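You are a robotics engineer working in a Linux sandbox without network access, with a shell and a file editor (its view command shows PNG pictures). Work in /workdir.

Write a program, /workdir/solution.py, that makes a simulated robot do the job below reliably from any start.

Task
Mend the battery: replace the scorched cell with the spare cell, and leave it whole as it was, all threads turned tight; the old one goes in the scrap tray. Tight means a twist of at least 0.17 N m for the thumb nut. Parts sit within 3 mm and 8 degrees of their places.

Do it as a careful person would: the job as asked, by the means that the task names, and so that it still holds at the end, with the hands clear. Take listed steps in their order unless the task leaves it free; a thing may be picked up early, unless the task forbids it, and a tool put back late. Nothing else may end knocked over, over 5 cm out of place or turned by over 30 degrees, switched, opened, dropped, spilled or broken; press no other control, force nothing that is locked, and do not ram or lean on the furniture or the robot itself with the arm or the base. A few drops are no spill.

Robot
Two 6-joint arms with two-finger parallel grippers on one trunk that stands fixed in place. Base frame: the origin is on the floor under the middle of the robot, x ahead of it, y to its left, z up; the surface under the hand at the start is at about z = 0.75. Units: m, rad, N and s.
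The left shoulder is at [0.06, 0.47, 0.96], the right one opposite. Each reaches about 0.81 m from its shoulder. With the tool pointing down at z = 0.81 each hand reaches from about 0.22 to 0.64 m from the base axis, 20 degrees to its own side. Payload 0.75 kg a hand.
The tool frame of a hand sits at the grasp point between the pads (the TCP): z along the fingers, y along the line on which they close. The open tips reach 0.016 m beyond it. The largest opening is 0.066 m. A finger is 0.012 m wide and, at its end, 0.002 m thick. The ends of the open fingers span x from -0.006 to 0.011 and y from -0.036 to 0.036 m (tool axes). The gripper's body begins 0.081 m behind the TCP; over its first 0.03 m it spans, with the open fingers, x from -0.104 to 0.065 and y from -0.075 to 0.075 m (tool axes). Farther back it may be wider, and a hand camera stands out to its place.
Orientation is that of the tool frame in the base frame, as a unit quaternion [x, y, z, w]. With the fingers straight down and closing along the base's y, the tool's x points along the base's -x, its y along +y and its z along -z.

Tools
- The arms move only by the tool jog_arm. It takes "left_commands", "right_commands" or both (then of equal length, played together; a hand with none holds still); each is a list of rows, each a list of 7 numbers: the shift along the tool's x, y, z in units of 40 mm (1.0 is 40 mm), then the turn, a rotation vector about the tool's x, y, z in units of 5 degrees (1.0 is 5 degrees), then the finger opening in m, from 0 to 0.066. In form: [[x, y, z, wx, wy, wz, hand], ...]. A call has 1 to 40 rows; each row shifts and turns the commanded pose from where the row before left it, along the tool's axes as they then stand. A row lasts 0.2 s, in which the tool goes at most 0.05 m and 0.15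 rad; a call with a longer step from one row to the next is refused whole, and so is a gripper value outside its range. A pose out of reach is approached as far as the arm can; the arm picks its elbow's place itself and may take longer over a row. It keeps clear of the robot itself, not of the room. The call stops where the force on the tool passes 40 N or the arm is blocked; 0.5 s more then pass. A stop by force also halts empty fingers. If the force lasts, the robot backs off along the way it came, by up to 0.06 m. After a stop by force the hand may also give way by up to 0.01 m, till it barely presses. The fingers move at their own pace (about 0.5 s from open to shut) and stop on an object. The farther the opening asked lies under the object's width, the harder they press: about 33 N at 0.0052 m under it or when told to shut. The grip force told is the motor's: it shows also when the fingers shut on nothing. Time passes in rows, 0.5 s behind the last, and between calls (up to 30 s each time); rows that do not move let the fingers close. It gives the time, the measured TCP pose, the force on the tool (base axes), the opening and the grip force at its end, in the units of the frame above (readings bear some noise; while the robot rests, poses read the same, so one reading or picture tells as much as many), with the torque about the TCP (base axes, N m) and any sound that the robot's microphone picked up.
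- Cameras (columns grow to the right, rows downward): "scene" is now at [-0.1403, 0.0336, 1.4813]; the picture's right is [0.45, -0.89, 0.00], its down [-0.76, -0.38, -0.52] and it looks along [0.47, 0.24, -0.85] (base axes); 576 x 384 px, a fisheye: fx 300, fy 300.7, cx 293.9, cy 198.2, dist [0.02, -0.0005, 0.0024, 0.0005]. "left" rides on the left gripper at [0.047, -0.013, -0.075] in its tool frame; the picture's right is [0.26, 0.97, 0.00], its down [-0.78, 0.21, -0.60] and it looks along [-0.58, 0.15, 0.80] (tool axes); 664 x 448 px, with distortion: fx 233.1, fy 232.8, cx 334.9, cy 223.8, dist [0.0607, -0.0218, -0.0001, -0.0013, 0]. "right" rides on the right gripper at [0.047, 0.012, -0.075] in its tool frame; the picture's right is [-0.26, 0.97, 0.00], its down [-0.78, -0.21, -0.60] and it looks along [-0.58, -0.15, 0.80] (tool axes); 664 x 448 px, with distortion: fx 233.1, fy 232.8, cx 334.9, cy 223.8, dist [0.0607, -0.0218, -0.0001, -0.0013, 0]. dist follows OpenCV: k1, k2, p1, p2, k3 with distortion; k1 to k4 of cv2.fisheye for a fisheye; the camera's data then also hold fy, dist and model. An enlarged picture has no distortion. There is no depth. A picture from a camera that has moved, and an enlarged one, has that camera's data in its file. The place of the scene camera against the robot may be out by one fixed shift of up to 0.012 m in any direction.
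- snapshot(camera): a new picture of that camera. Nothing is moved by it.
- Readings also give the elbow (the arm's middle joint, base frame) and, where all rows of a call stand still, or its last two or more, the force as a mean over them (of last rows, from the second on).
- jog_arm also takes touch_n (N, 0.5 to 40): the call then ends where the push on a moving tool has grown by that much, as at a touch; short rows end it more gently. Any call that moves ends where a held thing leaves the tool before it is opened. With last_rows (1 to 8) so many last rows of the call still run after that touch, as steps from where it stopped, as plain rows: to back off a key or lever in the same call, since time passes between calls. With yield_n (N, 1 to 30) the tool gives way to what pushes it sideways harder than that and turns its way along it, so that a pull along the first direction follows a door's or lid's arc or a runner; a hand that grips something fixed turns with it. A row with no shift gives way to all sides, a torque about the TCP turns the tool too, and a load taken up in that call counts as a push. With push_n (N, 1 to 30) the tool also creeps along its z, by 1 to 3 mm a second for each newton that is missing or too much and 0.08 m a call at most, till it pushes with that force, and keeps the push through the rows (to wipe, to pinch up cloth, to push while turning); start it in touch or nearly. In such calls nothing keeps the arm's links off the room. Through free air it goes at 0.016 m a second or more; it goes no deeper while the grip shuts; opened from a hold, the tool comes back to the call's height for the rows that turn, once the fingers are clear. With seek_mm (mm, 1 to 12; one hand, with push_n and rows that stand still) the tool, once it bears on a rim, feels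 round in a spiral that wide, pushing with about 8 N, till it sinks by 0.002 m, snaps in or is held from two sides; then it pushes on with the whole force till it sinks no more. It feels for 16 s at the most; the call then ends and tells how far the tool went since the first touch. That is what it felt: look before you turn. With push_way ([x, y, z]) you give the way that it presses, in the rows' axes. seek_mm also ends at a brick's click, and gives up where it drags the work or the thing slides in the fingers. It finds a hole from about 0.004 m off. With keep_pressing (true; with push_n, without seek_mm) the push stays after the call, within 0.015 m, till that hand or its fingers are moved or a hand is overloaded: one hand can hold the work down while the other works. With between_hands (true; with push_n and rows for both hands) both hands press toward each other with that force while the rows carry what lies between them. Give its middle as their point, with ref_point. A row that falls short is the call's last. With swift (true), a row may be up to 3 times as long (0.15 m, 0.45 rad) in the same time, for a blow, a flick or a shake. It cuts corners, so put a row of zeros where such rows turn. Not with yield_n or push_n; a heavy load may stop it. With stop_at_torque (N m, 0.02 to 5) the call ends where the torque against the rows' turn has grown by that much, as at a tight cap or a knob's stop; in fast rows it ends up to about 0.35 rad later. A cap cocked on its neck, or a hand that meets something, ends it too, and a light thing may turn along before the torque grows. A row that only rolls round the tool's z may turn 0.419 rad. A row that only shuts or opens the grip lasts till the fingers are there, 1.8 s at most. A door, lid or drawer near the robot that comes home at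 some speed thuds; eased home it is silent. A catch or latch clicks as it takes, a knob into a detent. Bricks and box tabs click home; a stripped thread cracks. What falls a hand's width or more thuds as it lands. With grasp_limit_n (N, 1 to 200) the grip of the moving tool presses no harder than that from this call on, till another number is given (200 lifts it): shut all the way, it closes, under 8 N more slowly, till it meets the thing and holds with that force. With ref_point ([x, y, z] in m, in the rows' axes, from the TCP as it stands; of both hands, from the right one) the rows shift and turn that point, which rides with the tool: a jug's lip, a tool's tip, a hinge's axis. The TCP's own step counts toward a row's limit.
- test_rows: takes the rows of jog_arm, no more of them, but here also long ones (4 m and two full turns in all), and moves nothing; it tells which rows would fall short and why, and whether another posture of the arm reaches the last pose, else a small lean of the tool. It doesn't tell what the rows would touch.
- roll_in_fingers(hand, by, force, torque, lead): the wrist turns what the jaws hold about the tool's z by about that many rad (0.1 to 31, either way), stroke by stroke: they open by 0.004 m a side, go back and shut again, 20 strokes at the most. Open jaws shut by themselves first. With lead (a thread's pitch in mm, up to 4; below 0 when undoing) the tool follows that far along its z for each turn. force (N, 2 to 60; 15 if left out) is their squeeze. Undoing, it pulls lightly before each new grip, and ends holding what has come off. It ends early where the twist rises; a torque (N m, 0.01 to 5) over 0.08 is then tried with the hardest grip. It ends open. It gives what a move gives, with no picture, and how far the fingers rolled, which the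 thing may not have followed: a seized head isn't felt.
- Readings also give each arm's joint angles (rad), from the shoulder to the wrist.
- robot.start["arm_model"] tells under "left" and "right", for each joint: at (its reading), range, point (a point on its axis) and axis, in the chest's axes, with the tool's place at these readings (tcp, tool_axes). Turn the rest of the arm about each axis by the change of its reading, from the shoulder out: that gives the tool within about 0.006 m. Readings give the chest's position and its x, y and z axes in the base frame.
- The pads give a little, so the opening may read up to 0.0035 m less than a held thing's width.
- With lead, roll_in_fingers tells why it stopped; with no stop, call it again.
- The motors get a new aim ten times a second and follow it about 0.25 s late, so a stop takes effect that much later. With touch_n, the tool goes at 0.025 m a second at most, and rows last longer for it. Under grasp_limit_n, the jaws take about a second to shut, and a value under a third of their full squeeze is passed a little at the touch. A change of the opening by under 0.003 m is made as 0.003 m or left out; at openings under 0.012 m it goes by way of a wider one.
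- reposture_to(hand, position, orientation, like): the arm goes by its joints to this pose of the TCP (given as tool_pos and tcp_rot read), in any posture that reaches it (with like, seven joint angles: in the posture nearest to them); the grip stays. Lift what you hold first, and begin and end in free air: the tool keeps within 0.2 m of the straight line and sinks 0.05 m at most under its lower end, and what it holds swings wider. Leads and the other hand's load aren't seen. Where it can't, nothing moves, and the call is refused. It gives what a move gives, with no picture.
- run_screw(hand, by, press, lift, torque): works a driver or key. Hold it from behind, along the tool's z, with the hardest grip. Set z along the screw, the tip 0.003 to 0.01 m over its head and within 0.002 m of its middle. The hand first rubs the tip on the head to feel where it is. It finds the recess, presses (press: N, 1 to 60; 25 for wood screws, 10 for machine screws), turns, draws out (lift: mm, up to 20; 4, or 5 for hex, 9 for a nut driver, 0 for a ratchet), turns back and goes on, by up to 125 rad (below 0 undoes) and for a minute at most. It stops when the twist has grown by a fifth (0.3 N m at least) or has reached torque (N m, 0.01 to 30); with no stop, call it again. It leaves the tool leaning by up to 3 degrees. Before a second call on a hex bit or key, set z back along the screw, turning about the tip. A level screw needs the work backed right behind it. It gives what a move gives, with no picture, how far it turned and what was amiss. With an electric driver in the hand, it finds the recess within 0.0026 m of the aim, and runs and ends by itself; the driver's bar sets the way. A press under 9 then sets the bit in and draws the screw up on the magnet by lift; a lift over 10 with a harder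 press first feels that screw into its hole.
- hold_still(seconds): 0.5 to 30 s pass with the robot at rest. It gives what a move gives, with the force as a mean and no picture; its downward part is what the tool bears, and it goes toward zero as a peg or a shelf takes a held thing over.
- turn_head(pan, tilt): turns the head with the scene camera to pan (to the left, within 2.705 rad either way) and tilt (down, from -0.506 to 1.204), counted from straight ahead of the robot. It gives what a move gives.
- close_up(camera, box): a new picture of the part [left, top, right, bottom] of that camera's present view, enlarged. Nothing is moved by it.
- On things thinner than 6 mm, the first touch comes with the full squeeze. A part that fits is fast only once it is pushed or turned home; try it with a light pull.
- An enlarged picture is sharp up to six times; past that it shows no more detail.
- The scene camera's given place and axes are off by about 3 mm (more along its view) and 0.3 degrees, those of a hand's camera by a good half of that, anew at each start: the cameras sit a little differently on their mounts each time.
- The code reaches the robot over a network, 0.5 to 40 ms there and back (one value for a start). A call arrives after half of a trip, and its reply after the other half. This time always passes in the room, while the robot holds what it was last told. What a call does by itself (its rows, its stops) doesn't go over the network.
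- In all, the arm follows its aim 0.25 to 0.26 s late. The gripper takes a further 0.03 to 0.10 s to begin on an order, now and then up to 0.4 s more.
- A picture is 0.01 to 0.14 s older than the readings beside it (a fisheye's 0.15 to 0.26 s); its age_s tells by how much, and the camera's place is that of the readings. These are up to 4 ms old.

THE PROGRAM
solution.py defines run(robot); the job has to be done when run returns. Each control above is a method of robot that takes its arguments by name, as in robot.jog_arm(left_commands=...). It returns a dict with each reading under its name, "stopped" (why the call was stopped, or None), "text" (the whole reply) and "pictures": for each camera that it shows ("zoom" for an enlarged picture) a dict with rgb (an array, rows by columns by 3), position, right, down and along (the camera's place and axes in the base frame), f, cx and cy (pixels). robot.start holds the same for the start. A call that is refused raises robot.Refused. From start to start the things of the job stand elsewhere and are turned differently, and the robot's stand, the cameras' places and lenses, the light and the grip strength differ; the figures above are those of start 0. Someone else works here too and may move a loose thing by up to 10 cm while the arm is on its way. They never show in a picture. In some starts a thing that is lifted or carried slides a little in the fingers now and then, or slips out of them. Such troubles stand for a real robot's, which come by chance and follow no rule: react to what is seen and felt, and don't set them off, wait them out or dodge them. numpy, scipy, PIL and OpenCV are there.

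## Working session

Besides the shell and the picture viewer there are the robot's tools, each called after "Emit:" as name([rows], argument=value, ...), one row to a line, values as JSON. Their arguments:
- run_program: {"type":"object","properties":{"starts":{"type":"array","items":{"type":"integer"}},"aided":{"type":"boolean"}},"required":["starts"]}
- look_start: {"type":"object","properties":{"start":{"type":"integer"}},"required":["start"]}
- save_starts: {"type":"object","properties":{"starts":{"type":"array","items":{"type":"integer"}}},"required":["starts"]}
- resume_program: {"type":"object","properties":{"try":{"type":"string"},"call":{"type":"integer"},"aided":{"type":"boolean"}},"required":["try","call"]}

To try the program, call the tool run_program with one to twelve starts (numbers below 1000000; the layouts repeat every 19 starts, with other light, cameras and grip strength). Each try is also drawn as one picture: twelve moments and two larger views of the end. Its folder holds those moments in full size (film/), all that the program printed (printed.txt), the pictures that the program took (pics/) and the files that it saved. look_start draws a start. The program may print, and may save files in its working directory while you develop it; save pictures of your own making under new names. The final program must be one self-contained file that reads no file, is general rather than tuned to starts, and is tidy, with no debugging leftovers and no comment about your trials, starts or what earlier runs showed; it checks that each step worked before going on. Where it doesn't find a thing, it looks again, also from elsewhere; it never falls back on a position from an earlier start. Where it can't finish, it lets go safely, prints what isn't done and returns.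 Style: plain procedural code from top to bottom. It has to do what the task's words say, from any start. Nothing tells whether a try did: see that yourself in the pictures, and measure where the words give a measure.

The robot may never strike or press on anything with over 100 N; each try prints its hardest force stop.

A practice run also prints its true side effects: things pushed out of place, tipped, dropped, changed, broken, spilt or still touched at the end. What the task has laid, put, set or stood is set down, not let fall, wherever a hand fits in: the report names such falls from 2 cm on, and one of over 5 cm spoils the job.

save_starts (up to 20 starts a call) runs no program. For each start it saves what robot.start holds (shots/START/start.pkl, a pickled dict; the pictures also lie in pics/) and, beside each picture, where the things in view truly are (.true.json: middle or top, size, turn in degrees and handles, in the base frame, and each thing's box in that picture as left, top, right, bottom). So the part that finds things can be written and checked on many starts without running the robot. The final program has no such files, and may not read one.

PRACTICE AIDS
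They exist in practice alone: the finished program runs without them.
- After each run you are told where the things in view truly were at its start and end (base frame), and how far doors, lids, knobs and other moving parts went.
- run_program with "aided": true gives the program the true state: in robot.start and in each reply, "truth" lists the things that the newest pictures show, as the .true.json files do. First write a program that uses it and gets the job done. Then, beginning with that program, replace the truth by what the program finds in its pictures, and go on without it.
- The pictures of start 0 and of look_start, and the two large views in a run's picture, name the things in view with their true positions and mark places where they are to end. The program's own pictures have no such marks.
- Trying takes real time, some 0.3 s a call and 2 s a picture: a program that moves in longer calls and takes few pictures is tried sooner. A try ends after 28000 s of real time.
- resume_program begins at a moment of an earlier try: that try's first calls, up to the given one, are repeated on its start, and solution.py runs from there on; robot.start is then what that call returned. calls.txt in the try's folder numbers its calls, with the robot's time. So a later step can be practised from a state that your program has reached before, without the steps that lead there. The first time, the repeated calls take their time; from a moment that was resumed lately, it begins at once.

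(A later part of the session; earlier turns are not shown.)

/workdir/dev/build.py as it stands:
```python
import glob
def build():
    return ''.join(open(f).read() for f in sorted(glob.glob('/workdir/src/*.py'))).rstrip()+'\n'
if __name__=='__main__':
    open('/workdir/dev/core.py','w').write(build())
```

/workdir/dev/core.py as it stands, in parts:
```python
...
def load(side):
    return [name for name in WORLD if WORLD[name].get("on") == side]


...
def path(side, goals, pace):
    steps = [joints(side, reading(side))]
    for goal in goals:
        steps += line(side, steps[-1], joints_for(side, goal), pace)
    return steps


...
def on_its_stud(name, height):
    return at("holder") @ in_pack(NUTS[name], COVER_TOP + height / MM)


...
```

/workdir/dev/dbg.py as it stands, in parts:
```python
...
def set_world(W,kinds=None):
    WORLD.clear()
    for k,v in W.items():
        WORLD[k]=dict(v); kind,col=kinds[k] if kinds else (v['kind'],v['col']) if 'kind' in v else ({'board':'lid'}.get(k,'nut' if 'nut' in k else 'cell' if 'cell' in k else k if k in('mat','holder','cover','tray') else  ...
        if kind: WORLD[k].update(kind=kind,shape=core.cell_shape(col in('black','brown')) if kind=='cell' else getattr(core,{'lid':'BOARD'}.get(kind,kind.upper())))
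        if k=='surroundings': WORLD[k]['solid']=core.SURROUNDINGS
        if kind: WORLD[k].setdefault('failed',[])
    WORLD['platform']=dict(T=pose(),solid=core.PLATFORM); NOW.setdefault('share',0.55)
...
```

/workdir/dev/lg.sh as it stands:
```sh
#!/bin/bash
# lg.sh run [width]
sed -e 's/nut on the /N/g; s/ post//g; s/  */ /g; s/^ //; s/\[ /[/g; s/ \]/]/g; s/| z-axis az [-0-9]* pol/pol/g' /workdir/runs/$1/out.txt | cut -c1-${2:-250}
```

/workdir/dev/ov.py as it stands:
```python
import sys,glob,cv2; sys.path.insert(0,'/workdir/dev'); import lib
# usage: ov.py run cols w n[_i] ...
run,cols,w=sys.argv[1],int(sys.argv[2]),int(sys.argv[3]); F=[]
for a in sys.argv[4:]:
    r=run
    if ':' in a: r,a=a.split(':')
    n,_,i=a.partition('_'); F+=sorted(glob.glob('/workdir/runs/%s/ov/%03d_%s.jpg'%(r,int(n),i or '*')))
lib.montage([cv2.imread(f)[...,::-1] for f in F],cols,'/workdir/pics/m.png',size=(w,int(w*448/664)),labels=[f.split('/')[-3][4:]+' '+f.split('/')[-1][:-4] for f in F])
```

Emit:
run_program(starts=[38,41,45,47,48,50,53,39,42,44,49,55])

```text
start 38: the program ran to its end; ended at 39 s after 26 calls; force stops 0; side effects: none; picture: runs/026_start38/film.png
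truly, at the start (base frame, m): lithium cell middle [0.4, -0.091, 0.798], turned -90.0 degrees; spare cell middle [0.316, 0.106, 0.788], turned -173.0 degrees; lithium cell middle [0.4, -0.167, 0.798], turned -90.0 degrees; contact board middle [0.4, -0.11, 0.842], turned -90.0 degrees; pack cover middle [0.4, -0.11, 0.837], turned -90.0 degrees; thumb nut middle [0.4, -0.022, 0.848], turned -90.0 degrees; thumb nut middle [0.4, -0.198, 0.848], turned -90.0 degrees; scorched cell middle [0.4, -0.129, 0.798], turned -90.0 degrees; scrap top [0.329, 0.251, 0.754], turned -89.0 degrees; battery pack holder middle [0.4, -0.11, 0.801], turned -90.0 degrees; repair board middle [0.38, -0.08, 0.76], turned -90.0 degrees; scrap tray middle [0.329, 0.251, 0.764], turned -89.0 degrees; table tennis ball middle [0.637, -0.18, 0.816], turned -90.0 degrees; small plastic cup middle [0.637, -0.18, 0.774], turned -90.0 degrees; taped wire joint middle [0.591, -0.004, 0.755], turned -104.0 degrees; barrel power plug middle [0.57, 0.047, 0.761], turned -124.0 degrees
truly, at the end (base frame, m): lithium cell middle [0.4, -0.091, 0.798], turned -90.0 degrees; spare cell middle [0.316, 0.106, 0.788], turned -173.0 degrees; lithium cell middle [0.4, -0.167, 0.798], turned -90.0 degrees; contact board middle [0.4, -0.11, 0.842], turned -90.0 degrees; pack cover middle [0.4, -0.11, 0.837], turned -90.0 degrees; thumb nut middle [0.4, -0.022, 0.848], turned -90.0 degrees; thumb nut middle [0.4, -0.198, 0.848], turned -90.0 degrees; scorched cell middle [0.4, -0.129, 0.798], turned -90.0 degrees; scrap top [0.329, 0.251, 0.754], turned -89.0 degrees; battery pack leaflet middle [0.345, -0.516, 0.883], turned -92.0 degrees; scrap tray middle [0.329, 0.251, 0.764], turned -89.0 degrees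; battery pack holder middle [0.4, -0.11, 0.801], turned -90.0 degrees; repair board middle [0.38, -0.08, 0.76], turned -90.0 degrees
Gave up, as the spare cell was not found. Not done: find a place for the lid; take off the nut on the red post; take off the nut on the black post; take off the lid; find the scorched cell; lay the scorched cell in the tray; put in the spare cell; put the lid on; put on and tighten the nut on the black post; put on and tighten the nut on the red post.

start 41: the program ran to its end; ended at 723 s after 656 calls; force stops 2, the hardest at 40 N; side effects: bp base tipped; bp base was pushed out of place; bp nut0 is still touched; bp nut1 does not stay where it was left; picture: runs/026_start41/film.png
truly, at the start (base frame, m): lithium cell middle [0.4, -0.041, 0.798], turned -90.0 degrees; spare cell middle [0.329, -0.061, 0.788], turned -70.0 degrees; lithium cell middle [0.4, -0.117, 0.798], turned -90.0 degrees; contact board middle [0.4, -0.06, 0.842], turned -90.0 degrees; pack cover middle [0.4, -0.06, 0.837], turned -90.0 degrees; thumb nut middle [0.4, 0.028, 0.848], turned -90.0 degrees; thumb nut middle [0.4, -0.148, 0.848], turned -90.0 degrees; scorched cell middle [0.4, -0.079, 0.798], turned -90.0 degrees; scrap top [0.384, 0.299, 0.754], turned -81.0 degrees; battery pack holder middle [0.4, -0.06, 0.801], turned -90.0 degrees; repair board middle [0.38, -0.03, 0.76], turned -90.0 degrees; table tennis ball middle [0.637, -0.13, 0.816], turned -90.0 degrees; scrap tray middle [0.384, 0.299, 0.764], turned -81.0 degrees; small plastic cup middle [0.637, -0.13, 0.774], turned -90.0 degrees; yellow link wire middle [0.631, -0.044, 0.755]; taped wire joint middle [0.591, 0.046, 0.755], turned -104.0 degrees
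truly, at the end (base frame, m): lithium cell middle [0.274, 0.328, 1.022], turned 141.0 degrees; lithium cell middle [0.255, 0.341, 0.992], turned 148.0 degrees; spare cell middle [0.236, 0.354, 0.961], turned -167.0 degrees; lithium cell middle [0.217, 0.366, 0.931], turned 146.0 degrees; contact board middle [0.217, 0.368, 1.003], turned 146.0 degrees; pack cover middle [0.22, 0.365, 1.0], turned 146.0 degrees; thumb nut middle [0.254, 0.343, 1.08], turned -135.0 degrees; thumb nut middle [0.17, 0.399, 0.936], turned 94.0 degrees; scorched cell middle [0.381, 0.298, 0.763], turned -173.0 degrees; scrap top [0.384, 0.299, 0.754], turned -81.0 degrees; battery pack holder middle [0.244, 0.348, 0.979], turned 146.0 degrees; table tennis ball middle [0.637, -0.13, 0.816], turned -90.0 degrees; repair board middle [0.388, -0.039, 0.76], turned -92.0 degrees; taped wire joint middle [0.591, 0.046, 0.755], turned -104.0 degrees; yellow link wire middle [0.631, -0.044, 0.755]; small plastic cup middle [0.637, -0.13, 0.774], turned -90.0 degrees
truly, parts that move: bench power switch turns from -10 (shut) to 10 (open) degrees: 10 at the start, 10 to 10 on the way, 10 at the end
Trouble: the nut on the red post does not go down into its place.
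Trouble: the left arm was stopped on its way: stopped in row 6 (left hand): the force on the tool passed its limit at 40 N (the readings are from after the stop); the commanded pose is now the measured one.
Gave up, as the holder was not found. Not done: put on and tighten the nut on the red post.
Trouble: the left arm was stopped on its way: stopped in row 18 (left hand): the force on the tool passed its limit at 40 N (the readings are from after the stop); the commanded pose is now the measured one.
The hands are not clear, as the holder was not found.

start 45: the program ran to its end; ended at 709 s after 581 calls; force stops 0; side effects: none; picture: runs/026_start45/film.png
truly, at the start (base frame, m): spare cell middle [0.549, 0.19, 0.761], turned -93.0 degrees; lithium cell middle [0.45, -0.067, 0.798], turned -90.0 degrees; contact board middle [0.45, -0.01, 0.842], turned -90.0 degrees; pack cover middle [0.45, -0.01, 0.837], turned -90.0 degrees; thumb nut middle [0.45, 0.078, 0.848], turned -90.0 degrees; thumb nut middle [0.45, -0.098, 0.848], turned -90.0 degrees; scrap top [0.391, 0.352, 0.754], turned -121.0 degrees; scrap tray middle [0.391, 0.352, 0.764], turned -121.0 degrees; battery pack holder middle [0.45, -0.01, 0.801], turned -90.0 degrees; repair board middle [0.43, 0.02, 0.76], turned -90.0 degrees; motor power cord middle [0.613, 0.342, 0.758]; barrel power plug middle [0.62, 0.147, 0.761], turned -124.0 degrees; barrel power jack middle [0.646, 0.129, 0.76], turned -124.0 degrees; battery pack leaflet middle [0.409, -0.465, 0.883], turned -86.0 degrees; table tennis ball middle [0.687, -0.08, 0.816], turned -90.0 degrees; red spare wire middle [0.68, 0.134, 0.759]
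truly, at the end (base frame, m): contact board middle [0.451, -0.008, 0.842], turned -87.0 degrees; pack cover middle [0.451, -0.008, 0.837], turned -87.0 degrees; thumb nut middle [0.446, 0.079, 0.848], turned -27.0 degrees; thumb nut middle [0.456, -0.096, 0.848], turned -85.0 degrees; scorched cell middle [0.391, 0.352, 0.763], turned -31.0 degrees; scrap top [0.391, 0.352, 0.754], turned -121.0 degrees; battery pack leaflet middle [0.409, -0.465, 0.883], turned -86.0 degrees; scrap tray middle [0.391, 0.352, 0.764], turned -121.0 degrees
truly, parts that move: bench power switch turns from -10 (shut) to 10 (open) degrees: 10 at the start, 10 to 10 on the way, 10 at the end

start 47: the program ran to its end; ended at 734 s after 599 calls; force stops 0; side effects: none; picture: runs/026_start47/film.png
truly, at the start (base frame, m): spare cell middle [0.265, 0.065, 0.759], turned 91.0 degrees; contact board middle [0.4, -0.06, 0.842], turned -90.0 degrees; pack cover middle [0.4, -0.06, 0.837], turned -90.0 degrees; thumb nut middle [0.4, 0.028, 0.848], turned -90.0 degrees; thumb nut middle [0.4, -0.148, 0.848], turned -90.0 degrees; scrap top [0.366, 0.267, 0.754], turned -91.0 degrees; scrap tray middle [0.366, 0.267, 0.764], turned -91.0 degrees; battery pack holder middle [0.4, -0.06, 0.801], turned -90.0 degrees; repair board middle [0.38, -0.03, 0.76], turned -90.0 degrees; barrel power plug middle [0.57, 0.097, 0.761], turned -124.0 degrees; motor power cord middle [0.563, 0.292, 0.758]; barrel power jack middle [0.596, 0.079, 0.76], turned -124.0 degrees; taped wire joint middle [0.591, 0.046, 0.755], turned -104.0 degrees; red spare wire middle [0.63, 0.084, 0.759]; orange extension wire middle [0.634, 0.083, 0.76]; brown extension wire middle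 [0.635, 0.081, 0.76]
truly, at the end (base frame, m): contact board middle [0.402, -0.061, 0.842], turned -91.0 degrees; pack cover middle [0.402, -0.061, 0.837], turned -91.0 degrees; thumb nut middle [0.403, 0.027, 0.848], turned -35.0 degrees; thumb nut middle [0.401, -0.149, 0.848], turned -65.0 degrees; scorched cell middle [0.37, 0.263, 0.763], turned 179.0 degrees; scrap top [0.367, 0.266, 0.754], turned -91.0 degrees; battery pack leaflet middle [0.376, -0.497, 0.883], turned -94.0 degrees; scrap tray middle [0.367, 0.266, 0.764], turned -91.0 degrees; battery pack holder middle [0.402, -0.061, 0.801], turned -91.0 degrees

start 48: the program ran to its end; ended at 1315 s after 1012 calls; force stops 0; side effects: none; picture: runs/026_start48/film.png
truly, at the start (base frame, m): lithium cell middle [0.45, -0.053, 0.798], turned -90.0 degrees; lithium cell middle [0.45, -0.091, 0.798], turned -90.0 degrees; spare cell middle [0.464, 0.154, 0.759], turned 180.0 degrees; lithium cell middle [0.45, -0.167, 0.798], turned -90.0 degrees; contact board middle [0.45, -0.11, 0.842], turned -90.0 degrees; pack cover middle [0.45, -0.11, 0.837], turned -90.0 degrees; thumb nut middle [0.45, -0.022, 0.848], turned -90.0 degrees; thumb nut middle [0.45, -0.198, 0.848], turned -90.0 degrees; scorched cell middle [0.45, -0.129, 0.798], turned -90.0 degrees; scrap top [0.403, 0.262, 0.754], turned -96.0 degrees; scrap tray middle [0.403, 0.262, 0.764], turned -96.0 degrees; battery pack holder middle [0.45, -0.11, 0.801], turned -90.0 degrees; repair board middle [0.43, -0.08, 0.76], turned -90.0 degrees; barrel power plug middle [0.62, 0.047, 0.761], turned -124.0 degrees; motor power cord middle [0.613, 0.242, 0.758]; barrel power jack middle [0.646, 0.029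, 0.76], turned -124.0 degrees
truly, at the end (base frame, m): lithium cell middle [0.45, -0.049, 0.798], turned -91.0 degrees; lithium cell middle [0.449, -0.086, 0.798], turned -91.0 degrees; spare cell middle [0.449, -0.124, 0.798], turned 42.0 degrees; lithium cell middle [0.447, -0.162, 0.798], turned -93.0 degrees; contact board middle [0.449, -0.105, 0.842], turned -91.0 degrees; pack cover middle [0.448, -0.105, 0.837], turned -91.0 degrees; thumb nut middle [0.451, -0.017, 0.848], turned 51.0 degrees; thumb nut middle [0.447, -0.193, 0.848], turned 173.0 degrees; scorched cell middle [0.408, 0.259, 0.763], turned 174.0 degrees; scrap top [0.403, 0.262, 0.754], turned -96.0 degrees; scrap tray middle [0.403, 0.262, 0.764], turned -96.0 degrees; battery pack leaflet middle [0.442, -0.525, 0.883], turned -92.0 degrees; battery pack holder middle [0.449, -0.105, 0.801], turned -91.0 degrees
Trouble: the nut on the black post did not take the thread.
Trouble: the nut on the black post did not take the thread.
Trouble: the nut on the black post does not go down into its place.
Trouble: the nut on the black post did not take the thread.

start 50: the program ran to its end; ended at 675 s after 568 calls; force stops 0; side effects: none; picture: runs/026_start50/film.png
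truly, at the start (base frame, m): spare cell middle [0.448, 0.082, 0.761], turned -96.0 degrees; contact board middle [0.35, -0.11, 0.842], turned -90.0 degrees; pack cover middle [0.35, -0.11, 0.837], turned -90.0 degrees; thumb nut middle [0.35, -0.022, 0.848], turned -90.0 degrees; thumb nut middle [0.35, -0.198, 0.848], turned -90.0 degrees; scrap top [0.319, 0.231, 0.754], turned -57.0 degrees; battery pack holder middle [0.35, -0.11, 0.801], turned -90.0 degrees; scrap tray middle [0.319, 0.231, 0.764], turned -57.0 degrees; repair board middle [0.33, -0.08, 0.76], turned -90.0 degrees; motor power cord middle [0.513, 0.242, 0.758]; table tennis ball middle [0.587, -0.18, 0.816], turned -90.0 degrees; small plastic cup middle [0.587, -0.18, 0.774], turned -90.0 degrees; yellow link wire middle [0.581, -0.094, 0.755]; white return wire middle [0.588, -0.072, 0.754]; motor power adapter middle [0.597, 0.444, 0.799], turned -90.0 degrees; three-wire connector middle [0.649, -0.148, 0.753], turned -18.0 degrees
truly, at the end (base frame, m): lithium cell middle [0.348, -0.05, 0.798], turned -88.0 degrees; lithium cell middle [0.349, -0.088, 0.798], turned -88.0 degrees; spare cell middle [0.35, -0.125, 0.798], turned 123.0 degrees; lithium cell middle [0.352, -0.163, 0.798], turned -88.0 degrees; contact board middle [0.35, -0.106, 0.842], turned -88.0 degrees; pack cover middle [0.35, -0.106, 0.837], turned -88.0 degrees; thumb nut middle [0.347, -0.019, 0.848], turned 22.0 degrees; thumb nut middle [0.353, -0.194, 0.848], turned -101.0 degrees; scorched cell middle [0.323, 0.23, 0.763], turned -147.0 degrees; scrap top [0.32, 0.23, 0.754], turned -57.0 degrees; battery pack leaflet middle [0.32, -0.527, 0.883], turned -82.0 degrees; scrap tray middle [0.32, 0.23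, 0.764], turned -57.0 degrees; battery pack holder middle [0.35, -0.106, 0.801], turned -88.0 degrees; repair board middle [0.331, -0.078, 0.76], turned -90.0 degrees; motor power cord middle [0.513, 0.242, 0.758]
truly, parts that move: bench power switch turns from -10 (shut) to 10 (open) degrees: 10 at the start, 10 to 10 on the way, 10 at the end; motor shaft turns from 0 (shut) to 360 (open) degrees: 0 at the start, 0 to 0 on the way, 0 at the end

start 53: the program ran to its end; ended at 727 s after 618 calls; force stops 0; side effects: none; picture: runs/026_start53/film.png
truly, at the start (base frame, m): spare cell middle [0.451, -0.023, 0.759], turned -91.0 degrees; contact board middle [0.35, -0.16, 0.842], turned -90.0 degrees; pack cover middle [0.35, -0.16, 0.837], turned -90.0 degrees; thumb nut middle [0.35, -0.072, 0.848], turned -90.0 degrees; thumb nut middle [0.35, -0.248, 0.848], turned -90.0 degrees; scrap top [0.252, 0.208, 0.754], turned -76.0 degrees; battery pack holder middle [0.35, -0.16, 0.801], turned -90.0 degrees; repair board middle [0.33, -0.13, 0.76], turned -90.0 degrees; scrap tray middle [0.252, 0.208, 0.764], turned -76.0 degrees; table tennis ball middle [0.587, -0.23, 0.816], turned -90.0 degrees; barrel power plug middle [0.52, -0.003, 0.761], turned -125.0 degrees; small plastic cup middle [0.587, -0.23, 0.774], turned -90.0 degrees; barrel power jack middle [0.546, -0.021, 0.76], turned -125.0 degrees; motor power cord middle [0.513, 0.192, 0.758]; yellow link wire middle [0.581, -0.144, 0.755]; taped wire joint middle [0.541, -0.054, 0.755], turned -104.0 degrees
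truly, at the end (base frame, m): lithium cell middle [0.352, -0.103, 0.798], turned -89.0 degrees; lithium cell middle [0.352, -0.14, 0.798], turned -89.0 degrees; spare cell middle [0.353, -0.179, 0.798], turned 63.0 degrees; lithium cell middle [0.353, -0.216, 0.798], turned -89.0 degrees; contact board middle [0.353, -0.16, 0.842], turned -89.0 degrees; pack cover middle [0.353, -0.16, 0.837], turned -89.0 degrees; thumb nut middle [0.351, -0.071, 0.848], turned -24.0 degrees; thumb nut middle [0.354, -0.247, 0.848], turned -169.0 degrees; scorched cell middle [0.254, 0.209, 0.763], turned 13.0 degrees; scrap top [0.252, 0.208, 0.754], turned -76.0 degrees; scrap tray middle [0.252, 0.208, 0.764], turned -76.0 degrees; battery pack leaflet middle [0.28, -0.592, 0.883], turned -90.0 degrees; battery pack holder middle [0.352, -0.159, 0.801], turned -89.0 degrees; repair board middle [0.331, -0.13, 0.76], turned -90.0 degrees; table tennis ball middle [0.587, -0.23, 0.816], turned -90.0 degrees; motor power cord middle [0.513, 0.192, 0.758]
truly, parts that move: bench power switch turns from -10 (shut) to 10 (open) degrees: 10 at the start, 10 to 10 on the way, 10 at the end; motor shaft turns from 0 (shut) to 360 (open) degrees: 0 at the start, 0 to 0 on the way, 0 at the end

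start 39: the program ran to its end; ended at 645 s after 547 calls; force stops 0; side effects: none; picture: runs/026_start39/film.png
truly, at the start (base frame, m): spare cell middle [0.27, -0.058, 0.788], turned -102.0 degrees; contact board middle [0.35, -0.06, 0.842], turned -90.0 degrees; pack cover middle [0.35, -0.06, 0.837], turned -90.0 degrees; thumb nut middle [0.35, 0.028, 0.848], turned -90.0 degrees; thumb nut middle [0.35, -0.148, 0.848], turned -90.0 degrees; scrap top [0.348, 0.28, 0.754], turned -78.0 degrees; battery pack holder middle [0.35, -0.06, 0.801], turned -90.0 degrees; repair board middle [0.33, -0.03, 0.76], turned -90.0 degrees; table tennis ball middle [0.587, -0.13, 0.816], turned -90.0 degrees; scrap tray middle [0.348, 0.28, 0.764], turned -78.0 degrees; small plastic cup middle [0.587, -0.13, 0.774], turned -90.0 degrees; yellow link wire middle [0.581, -0.044, 0.755]; barrel power plug middle [0.52, 0.097, 0.761], turned -124.0 degrees; taped wire joint middle [0.541, 0.046, 0.755], turned -104.0 degrees; white return wire middle [0.588, -0.023, 0.754]; motor power cord middle [0.513, 0.292, 0.758]
truly, at the end (base frame, m): contact board middle [0.352, -0.059, 0.842], turned -90.0 degrees; pack cover middle [0.352, -0.059, 0.837], turned -90.0 degrees; thumb nut middle [0.351, 0.029, 0.848], turned -26.0 degrees; thumb nut middle [0.352, -0.147, 0.848], turned 42.0 degrees; scorched cell middle [0.347, 0.278, 0.763], turned 12.0 degrees; scrap top [0.348, 0.28, 0.754], turned -78.0 degrees; battery pack leaflet middle [0.312, -0.513, 0.883], turned -81.0 degrees; scrap tray middle [0.348, 0.28, 0.764], turned -78.0 degrees; motor power cord middle [0.513, 0.292, 0.758]; battery pack holder middle [0.352, -0.059, 0.801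], turned -90.0 degrees
truly, parts that move: bench power switch turns from -10 (shut) to 10 (open) degrees: 10 at the start, 10 to 10 on the way, 10 at the end

start 42: the program ran to its end; ended at 737 s after 608 calls; force stops 0; side effects: none; picture: runs/026_start42/film.png
truly, at the start (base frame, m): spare cell middle [0.307, 0.08, 0.788], turned -179.0 degrees; contact board middle [0.35, -0.06, 0.842], turned -90.0 degrees; pack cover middle [0.35, -0.06, 0.837], turned -90.0 degrees; thumb nut middle [0.35, 0.028, 0.848], turned -90.0 degrees; thumb nut middle [0.35, -0.148, 0.848], turned -90.0 degrees; scrap top [0.276, 0.273, 0.754], turned -103.0 degrees; battery pack holder middle [0.35, -0.06, 0.801], turned -90.0 degrees; repair board middle [0.33, -0.03, 0.76], turned -90.0 degrees; table tennis ball middle [0.587, -0.13, 0.816], turned -90.0 degrees; small plastic cup middle [0.587, -0.13, 0.774], turned -90.0 degrees; scrap tray middle [0.276, 0.273, 0.764], turned -103.0 degrees; yellow link wire middle [0.581, -0.044, 0.755]; taped wire joint middle [0.541, 0.046, 0.755], turned -104.0 degrees; white return wire middle [0.588, -0.023, 0.754]; barrel power plug middle [0.52, 0.097, 0.761], turned -124.0 degrees; barrel power jack middle [0.546, 0.079, 0.76], turned -124.0 degrees
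truly, at the end (base frame, m): contact board middle [0.348, -0.059, 0.842], turned -89.0 degrees; pack cover middle [0.347, -0.059, 0.837], turned -89.0 degrees; thumb nut middle [0.346, 0.029, 0.848], turned -25.0 degrees; thumb nut middle [0.349, -0.147, 0.848], turned 162.0 degrees; scorched cell middle [0.278, 0.269, 0.763], turned 167.0 degrees; scrap top [0.277, 0.272, 0.754], turned -103.0 degrees; battery pack leaflet middle [0.327, -0.506, 0.883], turned -94.0 degrees; scrap tray middle [0.277, 0.272, 0.764], turned -103.0 degrees; motor power cord middle [0.513, 0.292, 0.758]; battery pack holder middle [0.348, -0.059, 0.801], turned -89.0 degrees
truly, parts that move: bench power switch turns from -10 (shut) to 10 (open) degrees: 10 at the start, 10 to 10 on the way, 10 at the end; motor shaft turns from 0 (shut) to 360 (open) degrees: 0 at the start, 0 to 0 on the way, 0 at the end
Trouble: the nut on the black post did not take the thread.

start 44: the program ran to its end; ended at 490 s after 456 calls; force stops 0; side effects: bp cell2 is still touched; picture: runs/026_start44/film.png
truly, at the start (base frame, m): spare cell middle [0.419, -0.296, 0.782], turned -159.0 degrees; contact board middle [0.35, -0.16, 0.842], turned -90.0 degrees; pack cover middle [0.35, -0.16, 0.837], turned -90.0 degrees; thumb nut middle [0.35, -0.072, 0.848], turned -90.0 degrees; thumb nut middle [0.35, -0.248, 0.848], turned -90.0 degrees; scrap top [0.331, 0.215, 0.754], turned -77.0 degrees; repair board middle [0.33, -0.13, 0.76], turned -90.0 degrees; battery pack holder middle [0.35, -0.16, 0.801], turned -90.0 degrees; barrel power plug middle [0.52, -0.003, 0.761], turned -124.0 degrees; barrel power jack middle [0.546, -0.021, 0.76], turned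 -124.0 degrees; taped wire joint middle [0.541, -0.054, 0.755], turned -104.0 degrees; scrap tray middle [0.331, 0.215, 0.764], turned -77.0 degrees; red spare wire middle [0.58, -0.016, 0.759]; orange extension wire middle [0.584, -0.017, 0.76]; brown extension wire middle [0.585, -0.019, 0.76]; motor power cord middle [0.513, 0.192, 0.758]
truly, at the end (base frame, m): lithium cell middle [0.352, -0.117, 0.798], turned -90.0 degrees; lithium cell middle [0.352, -0.155, 0.798], turned -90.0 degrees; spare cell middle [0.286, -0.295, 0.821], turned -176.0 degrees; lithium cell middle [0.352, -0.231, 0.798], turned -79.0 degrees; contact board middle [0.48, -0.184, 0.761], turned -91.0 degrees; pack cover middle [0.48, -0.184, 0.756], turned -91.0 degrees; thumb nut middle [0.284, 0.008, 0.762], turned -85.0 degrees; thumb nut middle [0.28, -0.052, 0.762], turned 24.0 degrees; scorched cell middle [0.332, 0.215, 0.763], turned 12.0 degrees; scrap top [0.332, 0.215, 0.754], turned -77.0 degrees; battery pack holder middle [0.352, -0.174, 0.801], turned -90.0 degrees; repair board middle [0.331, -0.141, 0.76], turned -90.0 degrees; table tennis ball middle [0.587, -0.23, 0.816], turned -90.0 degrees; battery pack leaflet middle [0.312, -0.584, 0.883], turned -83.0 degrees; small plastic cup middle [0.587, -0.23, 0.774], turned -90.0 degrees; yellow link wire middle [0.581, -0.144, 0.755]
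truly, parts that move: bench power switch turns from -10 (shut) to 10 (open) degrees: 10 at the start, 10 to 10 on the way, 10 at the end
Trouble: the spare cell is not where it was thought to be.
Trouble: the spare cell is not where it was thought to be.
Trouble: the spare cell is not where it was thought to be.
Trouble: the spare cell is not where it was thought to be.
Trouble: the spare cell is not where it was thought to be.
Trouble: the spare cell is not where it was thought to be.
Gave up, as it went wrong too often. Not done: put in the spare cell; put the lid on; put on and tighten the nut on the black post; put on and tighten the nut on the red post.
Trouble: the spare cell is not where it was thought to be.
Trouble: the spare cell is not where it was thought to be.
Trouble: the spare cell is not where it was thought to be.
Trouble: the spare cell is not where it was thought to be.
EXC SystemExit('too many recoveries')

start 49: the program ran to its end; ended at 663 s after 543 calls; force stops 0; side effects: none; picture: runs/026_start49/film.png
truly, at the start (base frame, m): lithium cell middle [0.45, -0.103, 0.798], turned -90.0 degrees; lithium cell middle [0.45, -0.141, 0.798], turned -90.0 degrees; spare cell middle [0.383, -0.206, 0.788], turned 141.0 degrees; lithium cell middle [0.45, -0.217, 0.798], turned -90.0 degrees; contact board middle [0.45, -0.16, 0.842], turned -90.0 degrees; pack cover middle [0.45, -0.16, 0.837], turned -90.0 degrees; thumb nut middle [0.45, -0.072, 0.848], turned -90.0 degrees; thumb nut middle [0.45, -0.248, 0.848], turned -90.0 degrees; scorched cell middle [0.45, -0.179, 0.798], turned -90.0 degrees; scrap top [0.423, 0.178, 0.754], turned -82.0 degrees; scrap tray middle [0.423, 0.178, 0.764], turned -82.0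 degrees; battery pack holder middle [0.45, -0.16, 0.801], turned -90.0 degrees; repair board middle [0.43, -0.13, 0.76], turned -90.0 degrees; barrel power plug middle [0.62, -0.003, 0.761], turned -124.0 degrees; motor power cord middle [0.613, 0.192, 0.758]; barrel power jack middle [0.646, -0.021, 0.76], turned -124.0 degrees
truly, at the end (base frame, m): lithium cell middle [0.449, -0.141, 0.798], turned -88.0 degrees; spare cell middle [0.45, -0.179, 0.798], turned 170.0 degrees; lithium cell middle [0.451, -0.217, 0.798], turned -88.0 degrees; contact board middle [0.449, -0.16, 0.842], turned -88.0 degrees; pack cover middle [0.449, -0.16, 0.837], turned -88.0 degrees; thumb nut middle [0.446, -0.072, 0.848], turned -16.0 degrees; thumb nut middle [0.452, -0.248, 0.848], turned -2.0 degrees; scorched cell middle [0.427, 0.175, 0.763], turned 7.0 degrees; scrap top [0.423, 0.178, 0.754], turned -82.0 degrees; scrap tray middle [0.423, 0.178, 0.764], turned -82.0 degrees; battery pack holder middle [0.449, -0.16, 0.801], turned -88.0 degrees; battery pack leaflet middle [0.44, -0.619, 0.883], turned -97.0 degrees; repair board middle [0.431, -0.13, 0.76], turned -90.0 degrees

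start 55: the program ran to its end; ended at 1186 s after 813 calls; force stops 0; side effects: none; picture: runs/026_start55/film.png
truly, at the start (base frame, m): lithium cell middle [0.5, -0.091, 0.798], turned -90.0 degrees; spare cell middle [0.39, 0.052, 0.782], turned -13.0 degrees; lithium cell middle [0.5, -0.167, 0.798], turned -90.0 degrees; contact board middle [0.5, -0.11, 0.842], turned -90.0 degrees; pack cover middle [0.5, -0.11, 0.837], turned -90.0 degrees; thumb nut middle [0.5, -0.022, 0.848], turned -90.0 degrees; thumb nut middle [0.5, -0.198, 0.848], turned -90.0 degrees; scorched cell middle [0.5, -0.129, 0.798], turned -90.0 degrees; scrap top [0.476, 0.214, 0.754], turned -79.0 degrees; scrap tray middle [0.476, 0.214, 0.764], turned -79.0 degrees; battery pack holder middle [0.5, -0.11, 0.801], turned -90.0 degrees; repair board middle [0.48, -0.08, 0.76], turned -90.0 degrees; barrel power plug middle [0.67, 0.047, 0.761], turned -124.0 degrees
truly, at the end (base frame, m): lithium cell middle [0.485, -0.089, 0.798], turned -84.0 degrees; spare cell middle [0.489, -0.128, 0.798], turned 25.0 degrees; lithium cell middle [0.493, -0.165, 0.798], turned -84.0 degrees; contact board middle [0.487, -0.108, 0.842], turned -84.0 degrees; pack cover middle [0.487, -0.108, 0.837], turned -84.0 degrees; thumb nut middle [0.477, -0.021, 0.848], turned 13.0 degrees; thumb nut middle [0.497, -0.196, 0.848], turned 43.0 degrees; scorched cell middle [0.479, 0.206, 0.763], turned 11.0 degrees; scrap top [0.476, 0.214, 0.754], turned -79.0 degrees; battery pack leaflet middle [0.484, -0.579, 0.883], turned -91.0 degrees; scrap tray middle [0.476, 0.214, 0.764], turned -79.0 degrees; battery pack holder middle [0.487, -0.109, 0.801], turned -84.0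 degrees
```

```bash
cd /workdir; bash dev/lg.sh 026_start41 260 | awk '/STEP put_on Nred/{f=1} f' | sed -e 's/| mat.*\(Nred [0-9]*\/[0-9]*\).*/| \1/; s/ {.*//; s/Tz.*gap/gap/' | cut -c1-175 | head -90
```

```text
459 552.8 STEP put_on Nred
459 552.8 ROOM Nred left [0. -214.7 109.3]
459 552.8 PLAN Nred 1 left from (340.1 90.5 776.5 yaw -90 lean -0 q [-53 49 78 0 52 41]) to holder (398.6 24.9 866.6 yaw 109 lean -0 q [-52 59 40 0 80 -157]) True cpu 0.5
459 552.8 REACH left Nred
459 552.8 travel right (256.6 -332.3 1090.0 yaw 35 lean -0 q [36 -11 95 -1 96 2])
460 558.2 move right 5 miss [3.6 -3.4 -0.3 0.5 -0.3 0.4] F [5.3 4.4 3.6] gap 40.2 
460 558.2 travel left (340.1 90.5 816.5 yaw -90 lean -0 q [-53 45 77 0 57 41])
461 563.0 move left 5 miss [-0.9 -0. -1. 0.4 -0.1 0.] F [-5.3 8.1 2.8] gap 65.8 
462 563.0 look#111 left d [0.3 -0.7 -0.2 -0.4 -0.3 -0.] holder[0.7 -0.6 0. 0. 0. -0.2] Nred[-0. 0.1 -0. -0. 0. 1.8] | Nred 61/61
463 564.3 move left 1 miss [0.1 -0.3 0.4 0.2 0.2 -0.3] F [-6.2 9.4 1.3] gap 39.8 
464 564.3 look#112 left d [-0.3 0.2 0. -0. -0. 0.] Nred[0. 0. -0. -0. 0. 1.1] | Nred 61/61
465 566.2 move left 2 miss [0.9 -1. 0.8 -0. -0.1 0.1] F [2.5 -2.7 2.5] gap 39.8
467 566.2 look#113 left d [0. -0.5 0.4 0.1 -0. -0.1] holder[-0.5 0.4 0. -0. 0. -0.] Nred[-0.1 -0.3 -0. 0. -0. 3.4] | Nred 119/120
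468 567.5 move left 1 miss [1.3 -2. 0.4 -0.4 -0.3 0.2] F [7.4 -9.5 -4.3] gap 39.8
469 568.6 move left 1 miss [0.4 -0.7 -0.2 -0.1 -0.1 -0.2] F [5.1 -6.6 -4.] gap 39.8
470 569.5 move left 1 miss [-0.3 0.1 -0.1 0.1 0.2 -0.2] F [4.2 -5.5 -4.] gap 39.8
472 571.4 grip left 0 F [1.3 -2.7 0.] gap 23.1
472 571.4 LIFT Nred
473 573.1 move left 1 miss [-2. 0.5 -1.7 -0.1 -0.1 0.] F [0.1 1.7 -5.8] gap 23.1
475 573.1 look#114 left d [-0.1 0.3 -0.4 0.1 0.1 -0.] | Nred 57/57
475 573.1 SET_DOWN left Nred holder
475 573.1 travel left (399.2 24.6 887.5 yaw 108 lean 0 q [-52 59 37 0 84 -156])
476 580.9 move left 5 miss [-1.9 -0.5 -2.2 0.1 0.1 -0.] F [-12.7 15.6 -1.4] gap 23.1 
477 580.9 look#115 left d [0.7 1.7 0.5 -0. 0.4 0.2] holder[0.6 -0.4 0. 0. 0. 0.1] Nred[-0.3 -0.1 0.6 -0. -0.1 -0.1] | Nred 25/25
478 580.9 look#116 left d [0. -0.2 0. 0. -0. -0.] | Nred 25/25
479 582.4 move left 1 miss [-0.1 -0.3 -0.9 0.3 -0. 0.1] F [2.7 -3.2 3.7] gap 23.1
481 582.4 look#117 left d [0.2 -0.6 0.1 0. 0.2 -0.] Nred[-0.2 0.1 -0. 0.1 -1.5 -0.1] | Nred 59/59
482 583.8 move left 1 miss [-0.1 0. 0.7 0.1 -0.2 0.1] F [11. -15.3 0.1] gap 23.1
485 584.8 look#118 left d [-0.2 1.3 -0.4 -0.1 -0.2 0.1] holder[-0.2 0.7 0. 0. 0. 0.1] Nred[-1.2 0. -0. -0.1 -1.5 -0.] | Nred 57/57
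486 586.2 move left 1 miss [-2.8 -1.3 -0.4 -0.1 -0.1 0.] F [-0.9 1.8 -6.6] gap 23.1
487 587.1 move left 1 miss [-0.8 -2. 0.9 -0.1 -0.3 0.1] F [12.2 -16.2 -0.4] gap 23.1
488 588.1 move left 1 miss [-1.1 0.9 -3.3 0.1 0.3 0.1] F [9.6 -12.2 0.4] gap 23.1
489 589.0 move left 1 miss [-1.1 1. -3.1 0.1 0.3 0.1] F [3.9 -5.6 -3.] gap 23.1
490 589.9 move left 1 miss [-0.7 1.8 -2.7 0.4 0.1 -0.1] F [-2.6 3.8 -4.4] gap 23.1
491 590.8 move left 1 miss [-0.1 0.7 -0.3 0.2 0.1 -0.1] F [-2.5 5.1 -2.2] gap 23.1
493 590.8 look#119 left d [0.4 -0.6 -0. 0. 0.2 -0.1] holder[-1.7 -0.7 0. 0. 0. 1.2] Nred[-0. 0. -0. -0.1 -0.7 -0.1] | Nred 58/58
494 592.1 move left 1 miss [1.8 -0.5 4.3 -0.6 -0.2 0.1] F [12.9 -14.7 -0.7] gap 23.1
495 593.0 move left 1 miss [0.3 -0.6 0.3 -0.1 -0. 0.] F [-1.1 1. 2.2] gap 23.1
497 593.0 look#120 left d [-0.7 1.2 -0. -0.2 -0.2 0.1] holder[-0.4 1.3 0. 0. 0. -0.3] | Nred 59/59
498 594.5 move left 1 miss [0.5 -1.7 1.1 -0.3 -0.2 0.] F [0.8 -1.5 6.] gap 23.1
501 595.4 look#121 left d [0.3 0.2 0.1 0.1 0.1 0.] | Nred 57/57
502 596.9 move left 1 miss [-0.3 -0.2 -0.2 -0.1 0.1 -0.] F [-1. 1.7 -5.6] gap 23.1
503 597.8 move left 1 miss [0.4 -1.3 2.2 -0.2 -0.2 0.1] F [11. -14.5 -0.4] gap 23.1
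504 598.8 move left 1 miss [1.1 -0.3 1.6 -0.1 -0.1 0.3] F [-3.7 4.2 1.4] gap 23.1
505 599.7 move left 1 miss [0.5 -0.1 0.4 -0.1 -0.1 -0.2] F [7.2 -10.1 -1.2] gap 23.1
507 599.7 look#122 left d [-0.1 0.1 -0.2 -0.1 -0.1 -0.1] | Nred 59/59
508 601.2 move left 1 miss [-0.3 1.7 0. 0.3 0.2 -0.1] F [0.1 -0.7 6.7] gap 23.1
511 602.1 look#123 left d [0. -0.6 0.3 0.1 -0. -0.] Nred[-0.2 -0. -0. -0. -0.6 -0.] | Nred 58/58
512 603.6 move left 1 miss [-1.3 -0.6 -0.3 0.2 0.1 -0.3] F [-2. 1.9 -5.4] gap 23.1
513 604.5 move left 1 miss [0.7 -0.5 1. 0.1 0.3 -0.] F [11.6 -14.9 -1.3] gap 23.1
515 604.5 look#124 left d [0.1 0.1 0.3 -0. 0.1 0.2] holder[-1.2 0.7 0. 0. 0. 0.9] | Nred 58/58
516 605.8 move left 1 miss [0.6 -0.3 1.9 -0.1 -0.1 -0.2] F [10.7 -13.6 -0.9] gap 23.1
518 605.8 look#125 left d [-0.3 0.5 -0.4 -0.2 -0.1 0.1] | Nred 59/59
519 607.5 move left 1 miss [-0.1 0.4 0.2 -0.2 0.1 -0.] F [1.9 -2.5 9.8] gap 23.1
522 608.4 look#126 left d [-0.2 -0. 0.2 0.3 -0. -0.2] Nred[-0.8 0. -0. -0.1 0.2 -0.] | Nred 57/57
523 609.9 move left 1 miss [-4.3 0.5 -4.6 0.4 0.3 -0.3] F [-0.9 1.2 -5.1] gap 23.1
524 610.8 move left 1 miss [-2.5 0.7 -3.4 0.1 0.2 -0.2] F [-8.6 11.4 0.] gap 23.1
525 611.7 move left 1 miss [-0.8 1.3 -2.4 0.1 0.2 0.1] F [-9.9 12.7 0.] gap 23.1
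526 612.7 move left 1 miss [-0.3 0.8 -0.9 0.2 0.2 0.1] F [-8.8 11.5 -1.1] gap 23.1
527 613.6 move left 1 miss [-1. -0.3 0.3 0.2 -0. -0.2] F [1.5 -0.8 -5.] gap 23.1
528 614.5 move left 1 miss [0.6 -1.2 0.9 -0.3 -0.1 -0.1] F [-4. 3.8 -0.7] gap 23.1
530 614.5 look#127 left d [0.4 -1.7 -0.1 0.2 0.1 0.] holder[-2.1 -0.3 0. 0. 0. 1.6] | Nred 56/56
531 615.8 move left 1 miss [0.4 -1.8 1.6 -0. -0.1 -0.] F [11.3 -12.7 -0.7] gap 23.1
532 616.8 move left 1 miss [0.3 -0.8 1.6 -0.3 -0.2 0.1] F [8.7 -11.3 -1.2] gap 23.1
533 617.7 move left 1 miss [0.4 -0.7 -0.9 -0.1 -0.1 -0.] F [-6.8 7.4 0.4] gap 23.1
534 618.6 move left 1 miss [-0.3 0.4 0.1 0.2 0.2 -0.] F [7. -9.2 -2.9] gap 23.1
536 618.6 look#128 left d [-0.3 1.9 -0.1 -0.3 -0.1 -0.] holder[-0.2 1.6 0. 0. 0. -0.3] | Nred 57/57
537 620.1 move left 1 miss [0. 1.4 0.5 0.1 -0.1 0.2] F [-6. 9.9 2.1] gap 23.1
540 621.0 look#129 left d [-0.1 0.4 -0.2 -0.1 0. 0.] | Nred 57/57
541 622.5 move left 1 miss [-0.8 0.8 0.7 0.1 0.2 -0.] F [-1.7 2.1 -5.6] gap 23.1
542 623.4 move left 1 miss [-0.5 1.2 -1.1 0.1 0. 0.2] F [-7.2 11.4 -0.5] gap 23.1
543 624.4 move left 1 miss [-0.8 0.6 -0.5 0.1 0.3 -0.1] F [-9.7 12.6 -1.7] gap 23.1
544 625.3 move left 1 miss [0.5 -0.2 0.2 -0. -0.3 -0.1] F [1.5 -1.9 -1.3] gap 23.1
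546 625.3 look#130 left d [0.2 -0.2 0.1 0.2 0.1 0.1] | Nred 57/57
547 626.7 move left 1 miss [-0.1 1. 0.1 0. 0.1 0.3] F [4. -3.8 8.9] gap 23.1
550 627.7 look#131 left d [-0.1 -0.4 0.2 0. -0.1 -0.1] holder[-0. -0.6 0. 0. 0. 0.] Nred[-0.6 0. -0. -0. -0.3 0.1] | Nred 58/58
551 629.1 move left 1 miss [-3.1 0.6 -6.4 0.7 0.5 -0.1] F [-2.8 2.6 -14.4] gap 23.1
552 630.0 move left 1 miss [0.5 0.8 0.4 0.2 -0.1 0.1] F [1. -1.4 -3.3] gap 23.1
553 631.0 move left 1 miss [0.6 -1. 1.1 -0.3 -0.2 0.1] F [2.3 -4.3 0.5] gap 23.1
554 631.9 move left 1 miss [0.4 -0.4 0.9 -0.1 0. 0.1] F [-0.5 -0.1 1.3] gap 23.1
556 631.9 look#132 left d [-0.1 -0.1 -0. -0. -0. -0.] holder[-0.3 1.8 0. 0. 0. -0.2] | Nred 58/58
557 633.2 move left 1 miss [1.3 0.3 0.6 -0.1 -0. -0.4] F [5.9 -9.8 -2.3] gap 23.1
558 634.1 move left 1 miss [0.6 0.1 -0.8 -0.1 -0.1 0.2] F [10.2 -11.9 -0.1] gap 23.1
560 634.1 look#133 left d [0.1 0.4 0.1 0.1 0. 0.1] | Nred 56/56
561 635.6 move left 1 miss [0.4 0.4 0.3 0.1 0. -0.1] F [4. -1.6 7.8] gap 23.1
564 636.5 look#134 left d [-0.2 -0.5 0. 0.1 -0.1 -0.] holder[0.2 -0.7 0. 0. 0. -0.1] Nred[-1.1 0.1 -0. -0. 0.2 0.1] | Nred 57/57
565 638.0 move left 1 miss [-4.2 0.6 -7.9 0.7 0.6 -0.1] F [-2.9 0.9 -13.3] gap 23.1
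566 638.9 move left 1 miss [-4.1 2.9 -6.7 0.9 0.8 -0.3] F [-10.3 13.8 -3.3] gap 23.1
567 639.9 move left 1 miss [3.7 -1.3 3.3 -0.3 -0.2 0.1] F [0.3 -2. -4.4] gap 23.1
568 640.8 move left 1 miss [1.2 -2.3 2.6 -0.2 -0.1 0.2] F [4.1 -5.2 -3.2] gap 23.1
```

```bash
cd /workdir && cat > dev/nutrel.py <<'E'
import sys; sys.path.insert(0,'/workdir/dev')
from dbg import *
run,name=sys.argv[1],'nut on the %s post'%sys.argv[2]
for n in range(int(sys.argv[3]),int(sys.argv[4])+1):
    d=pickle.load(open('/workdir/runs/%s/ov/%03d.pkl'%(run,n),'rb')); set_world(d['world']); side=d['tag']
    if side not in SIDES: continue
    T=inv(on_its_stud(name,0))@at(name); H=inv(at(side))@at(name)
    print(n,'nut-seat',T[:3,3]/MM,'tilt',T[:2,2]/DEG,'in hand',H[:3,3]/MM,'hand z %.1f'%((at(side)-on_its_stud(name,0))[2,3]/MM),len(d['views']))
E
python3 dev/nutrel.py 026_start41 red 114 131; python3 dev/ov.py 026_start41 3 660 117 118 131
```

```text
114 nut-seat [-61.2  66.1 -47.1] tilt [0.  0.2] in hand [-0.5  0.1 20.4] hand z -26.7 2
115 nut-seat [-1.8  2.  23.8] tilt [ 0.6 -0.2] in hand [-0.8 -0.  21. ] hand z 44.7 1
116 nut-seat [-1.8  2.1 23.7] tilt [ 0.6 -0.5] in hand [-0.9  0.  21.1] hand z 44.8 1
117 nut-seat [ 0.  -0.4  9.3] tilt [ 0.5 -1.8] in hand [-1.2  0.1 21.1] hand z 30.4 2
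118 nut-seat [-0.2  1.8  3.4] tilt [ 0.1 -1.1] in hand [-2.4  0.1 21. ] hand z 24.5 2
119 nut-seat [3.7 0.8 9.8] tilt [ 0.5 -0.9] in hand [-2.4  0.1 21. ] hand z 30.9 2
120 nut-seat [-0.5 -0.9 10.3] tilt [-0.   0.1] in hand [-2.4  0.1 21. ] hand z 31.4 2
121 nut-seat [ 0.9 -1.6  4.4] tilt [-0.  -0.1] in hand [-2.5  0.1 21. ] hand z 25.5 2
122 nut-seat [ 0.5 -0.2 10.3] tilt [-0.2  0.3] in hand [-2.4  0.1 20.9] hand z 31.4 2
123 nut-seat [-0.4  1.6  3.4] tilt [ 0.4 -0.9] in hand [-2.6  0.1 20.9] hand z 24.5 2
124 nut-seat [ 3.1 -1.2 11.4] tilt [ 0.5 -0.5] in hand [-2.6  0.1 20.9] hand z 32.5 2
125 nut-seat [ 0.2 -0.3 11.6] tilt [-0.1  0. ] in hand [-2.6  0.1 20.9] hand z 32.6 2
126 nut-seat [-0.4  1.5  3.4] tilt [-0.1  0.5] in hand [-3.4  0.1 20.9] hand z 24.5 2
127 nut-seat [ 5.5 -3.  10.9] tilt [ 0.1 -0.3] in hand [-3.3  0.1 20.8] hand z 32.0 2
128 nut-seat [-0.8  0.6 10.1] tilt [0.  0.4] in hand [-3.3  0.1 20.8] hand z 31.2 2
129 nut-seat [-0.4  1.6  3.4] tilt [-0.1  0.1] in hand [-3.3  0.2 20.8] hand z 24.4 2
130 nut-seat [ 0.7 -0.2 10.4] tilt [-0.2 -0.2] in hand [-3.3  0.2 20.8] hand z 31.4 2
131 nut-seat [-0.4  1.6  3.4] tilt [ 0.1 -0.3] in hand [-3.9  0.2 20.8] hand z 24.4 2
```

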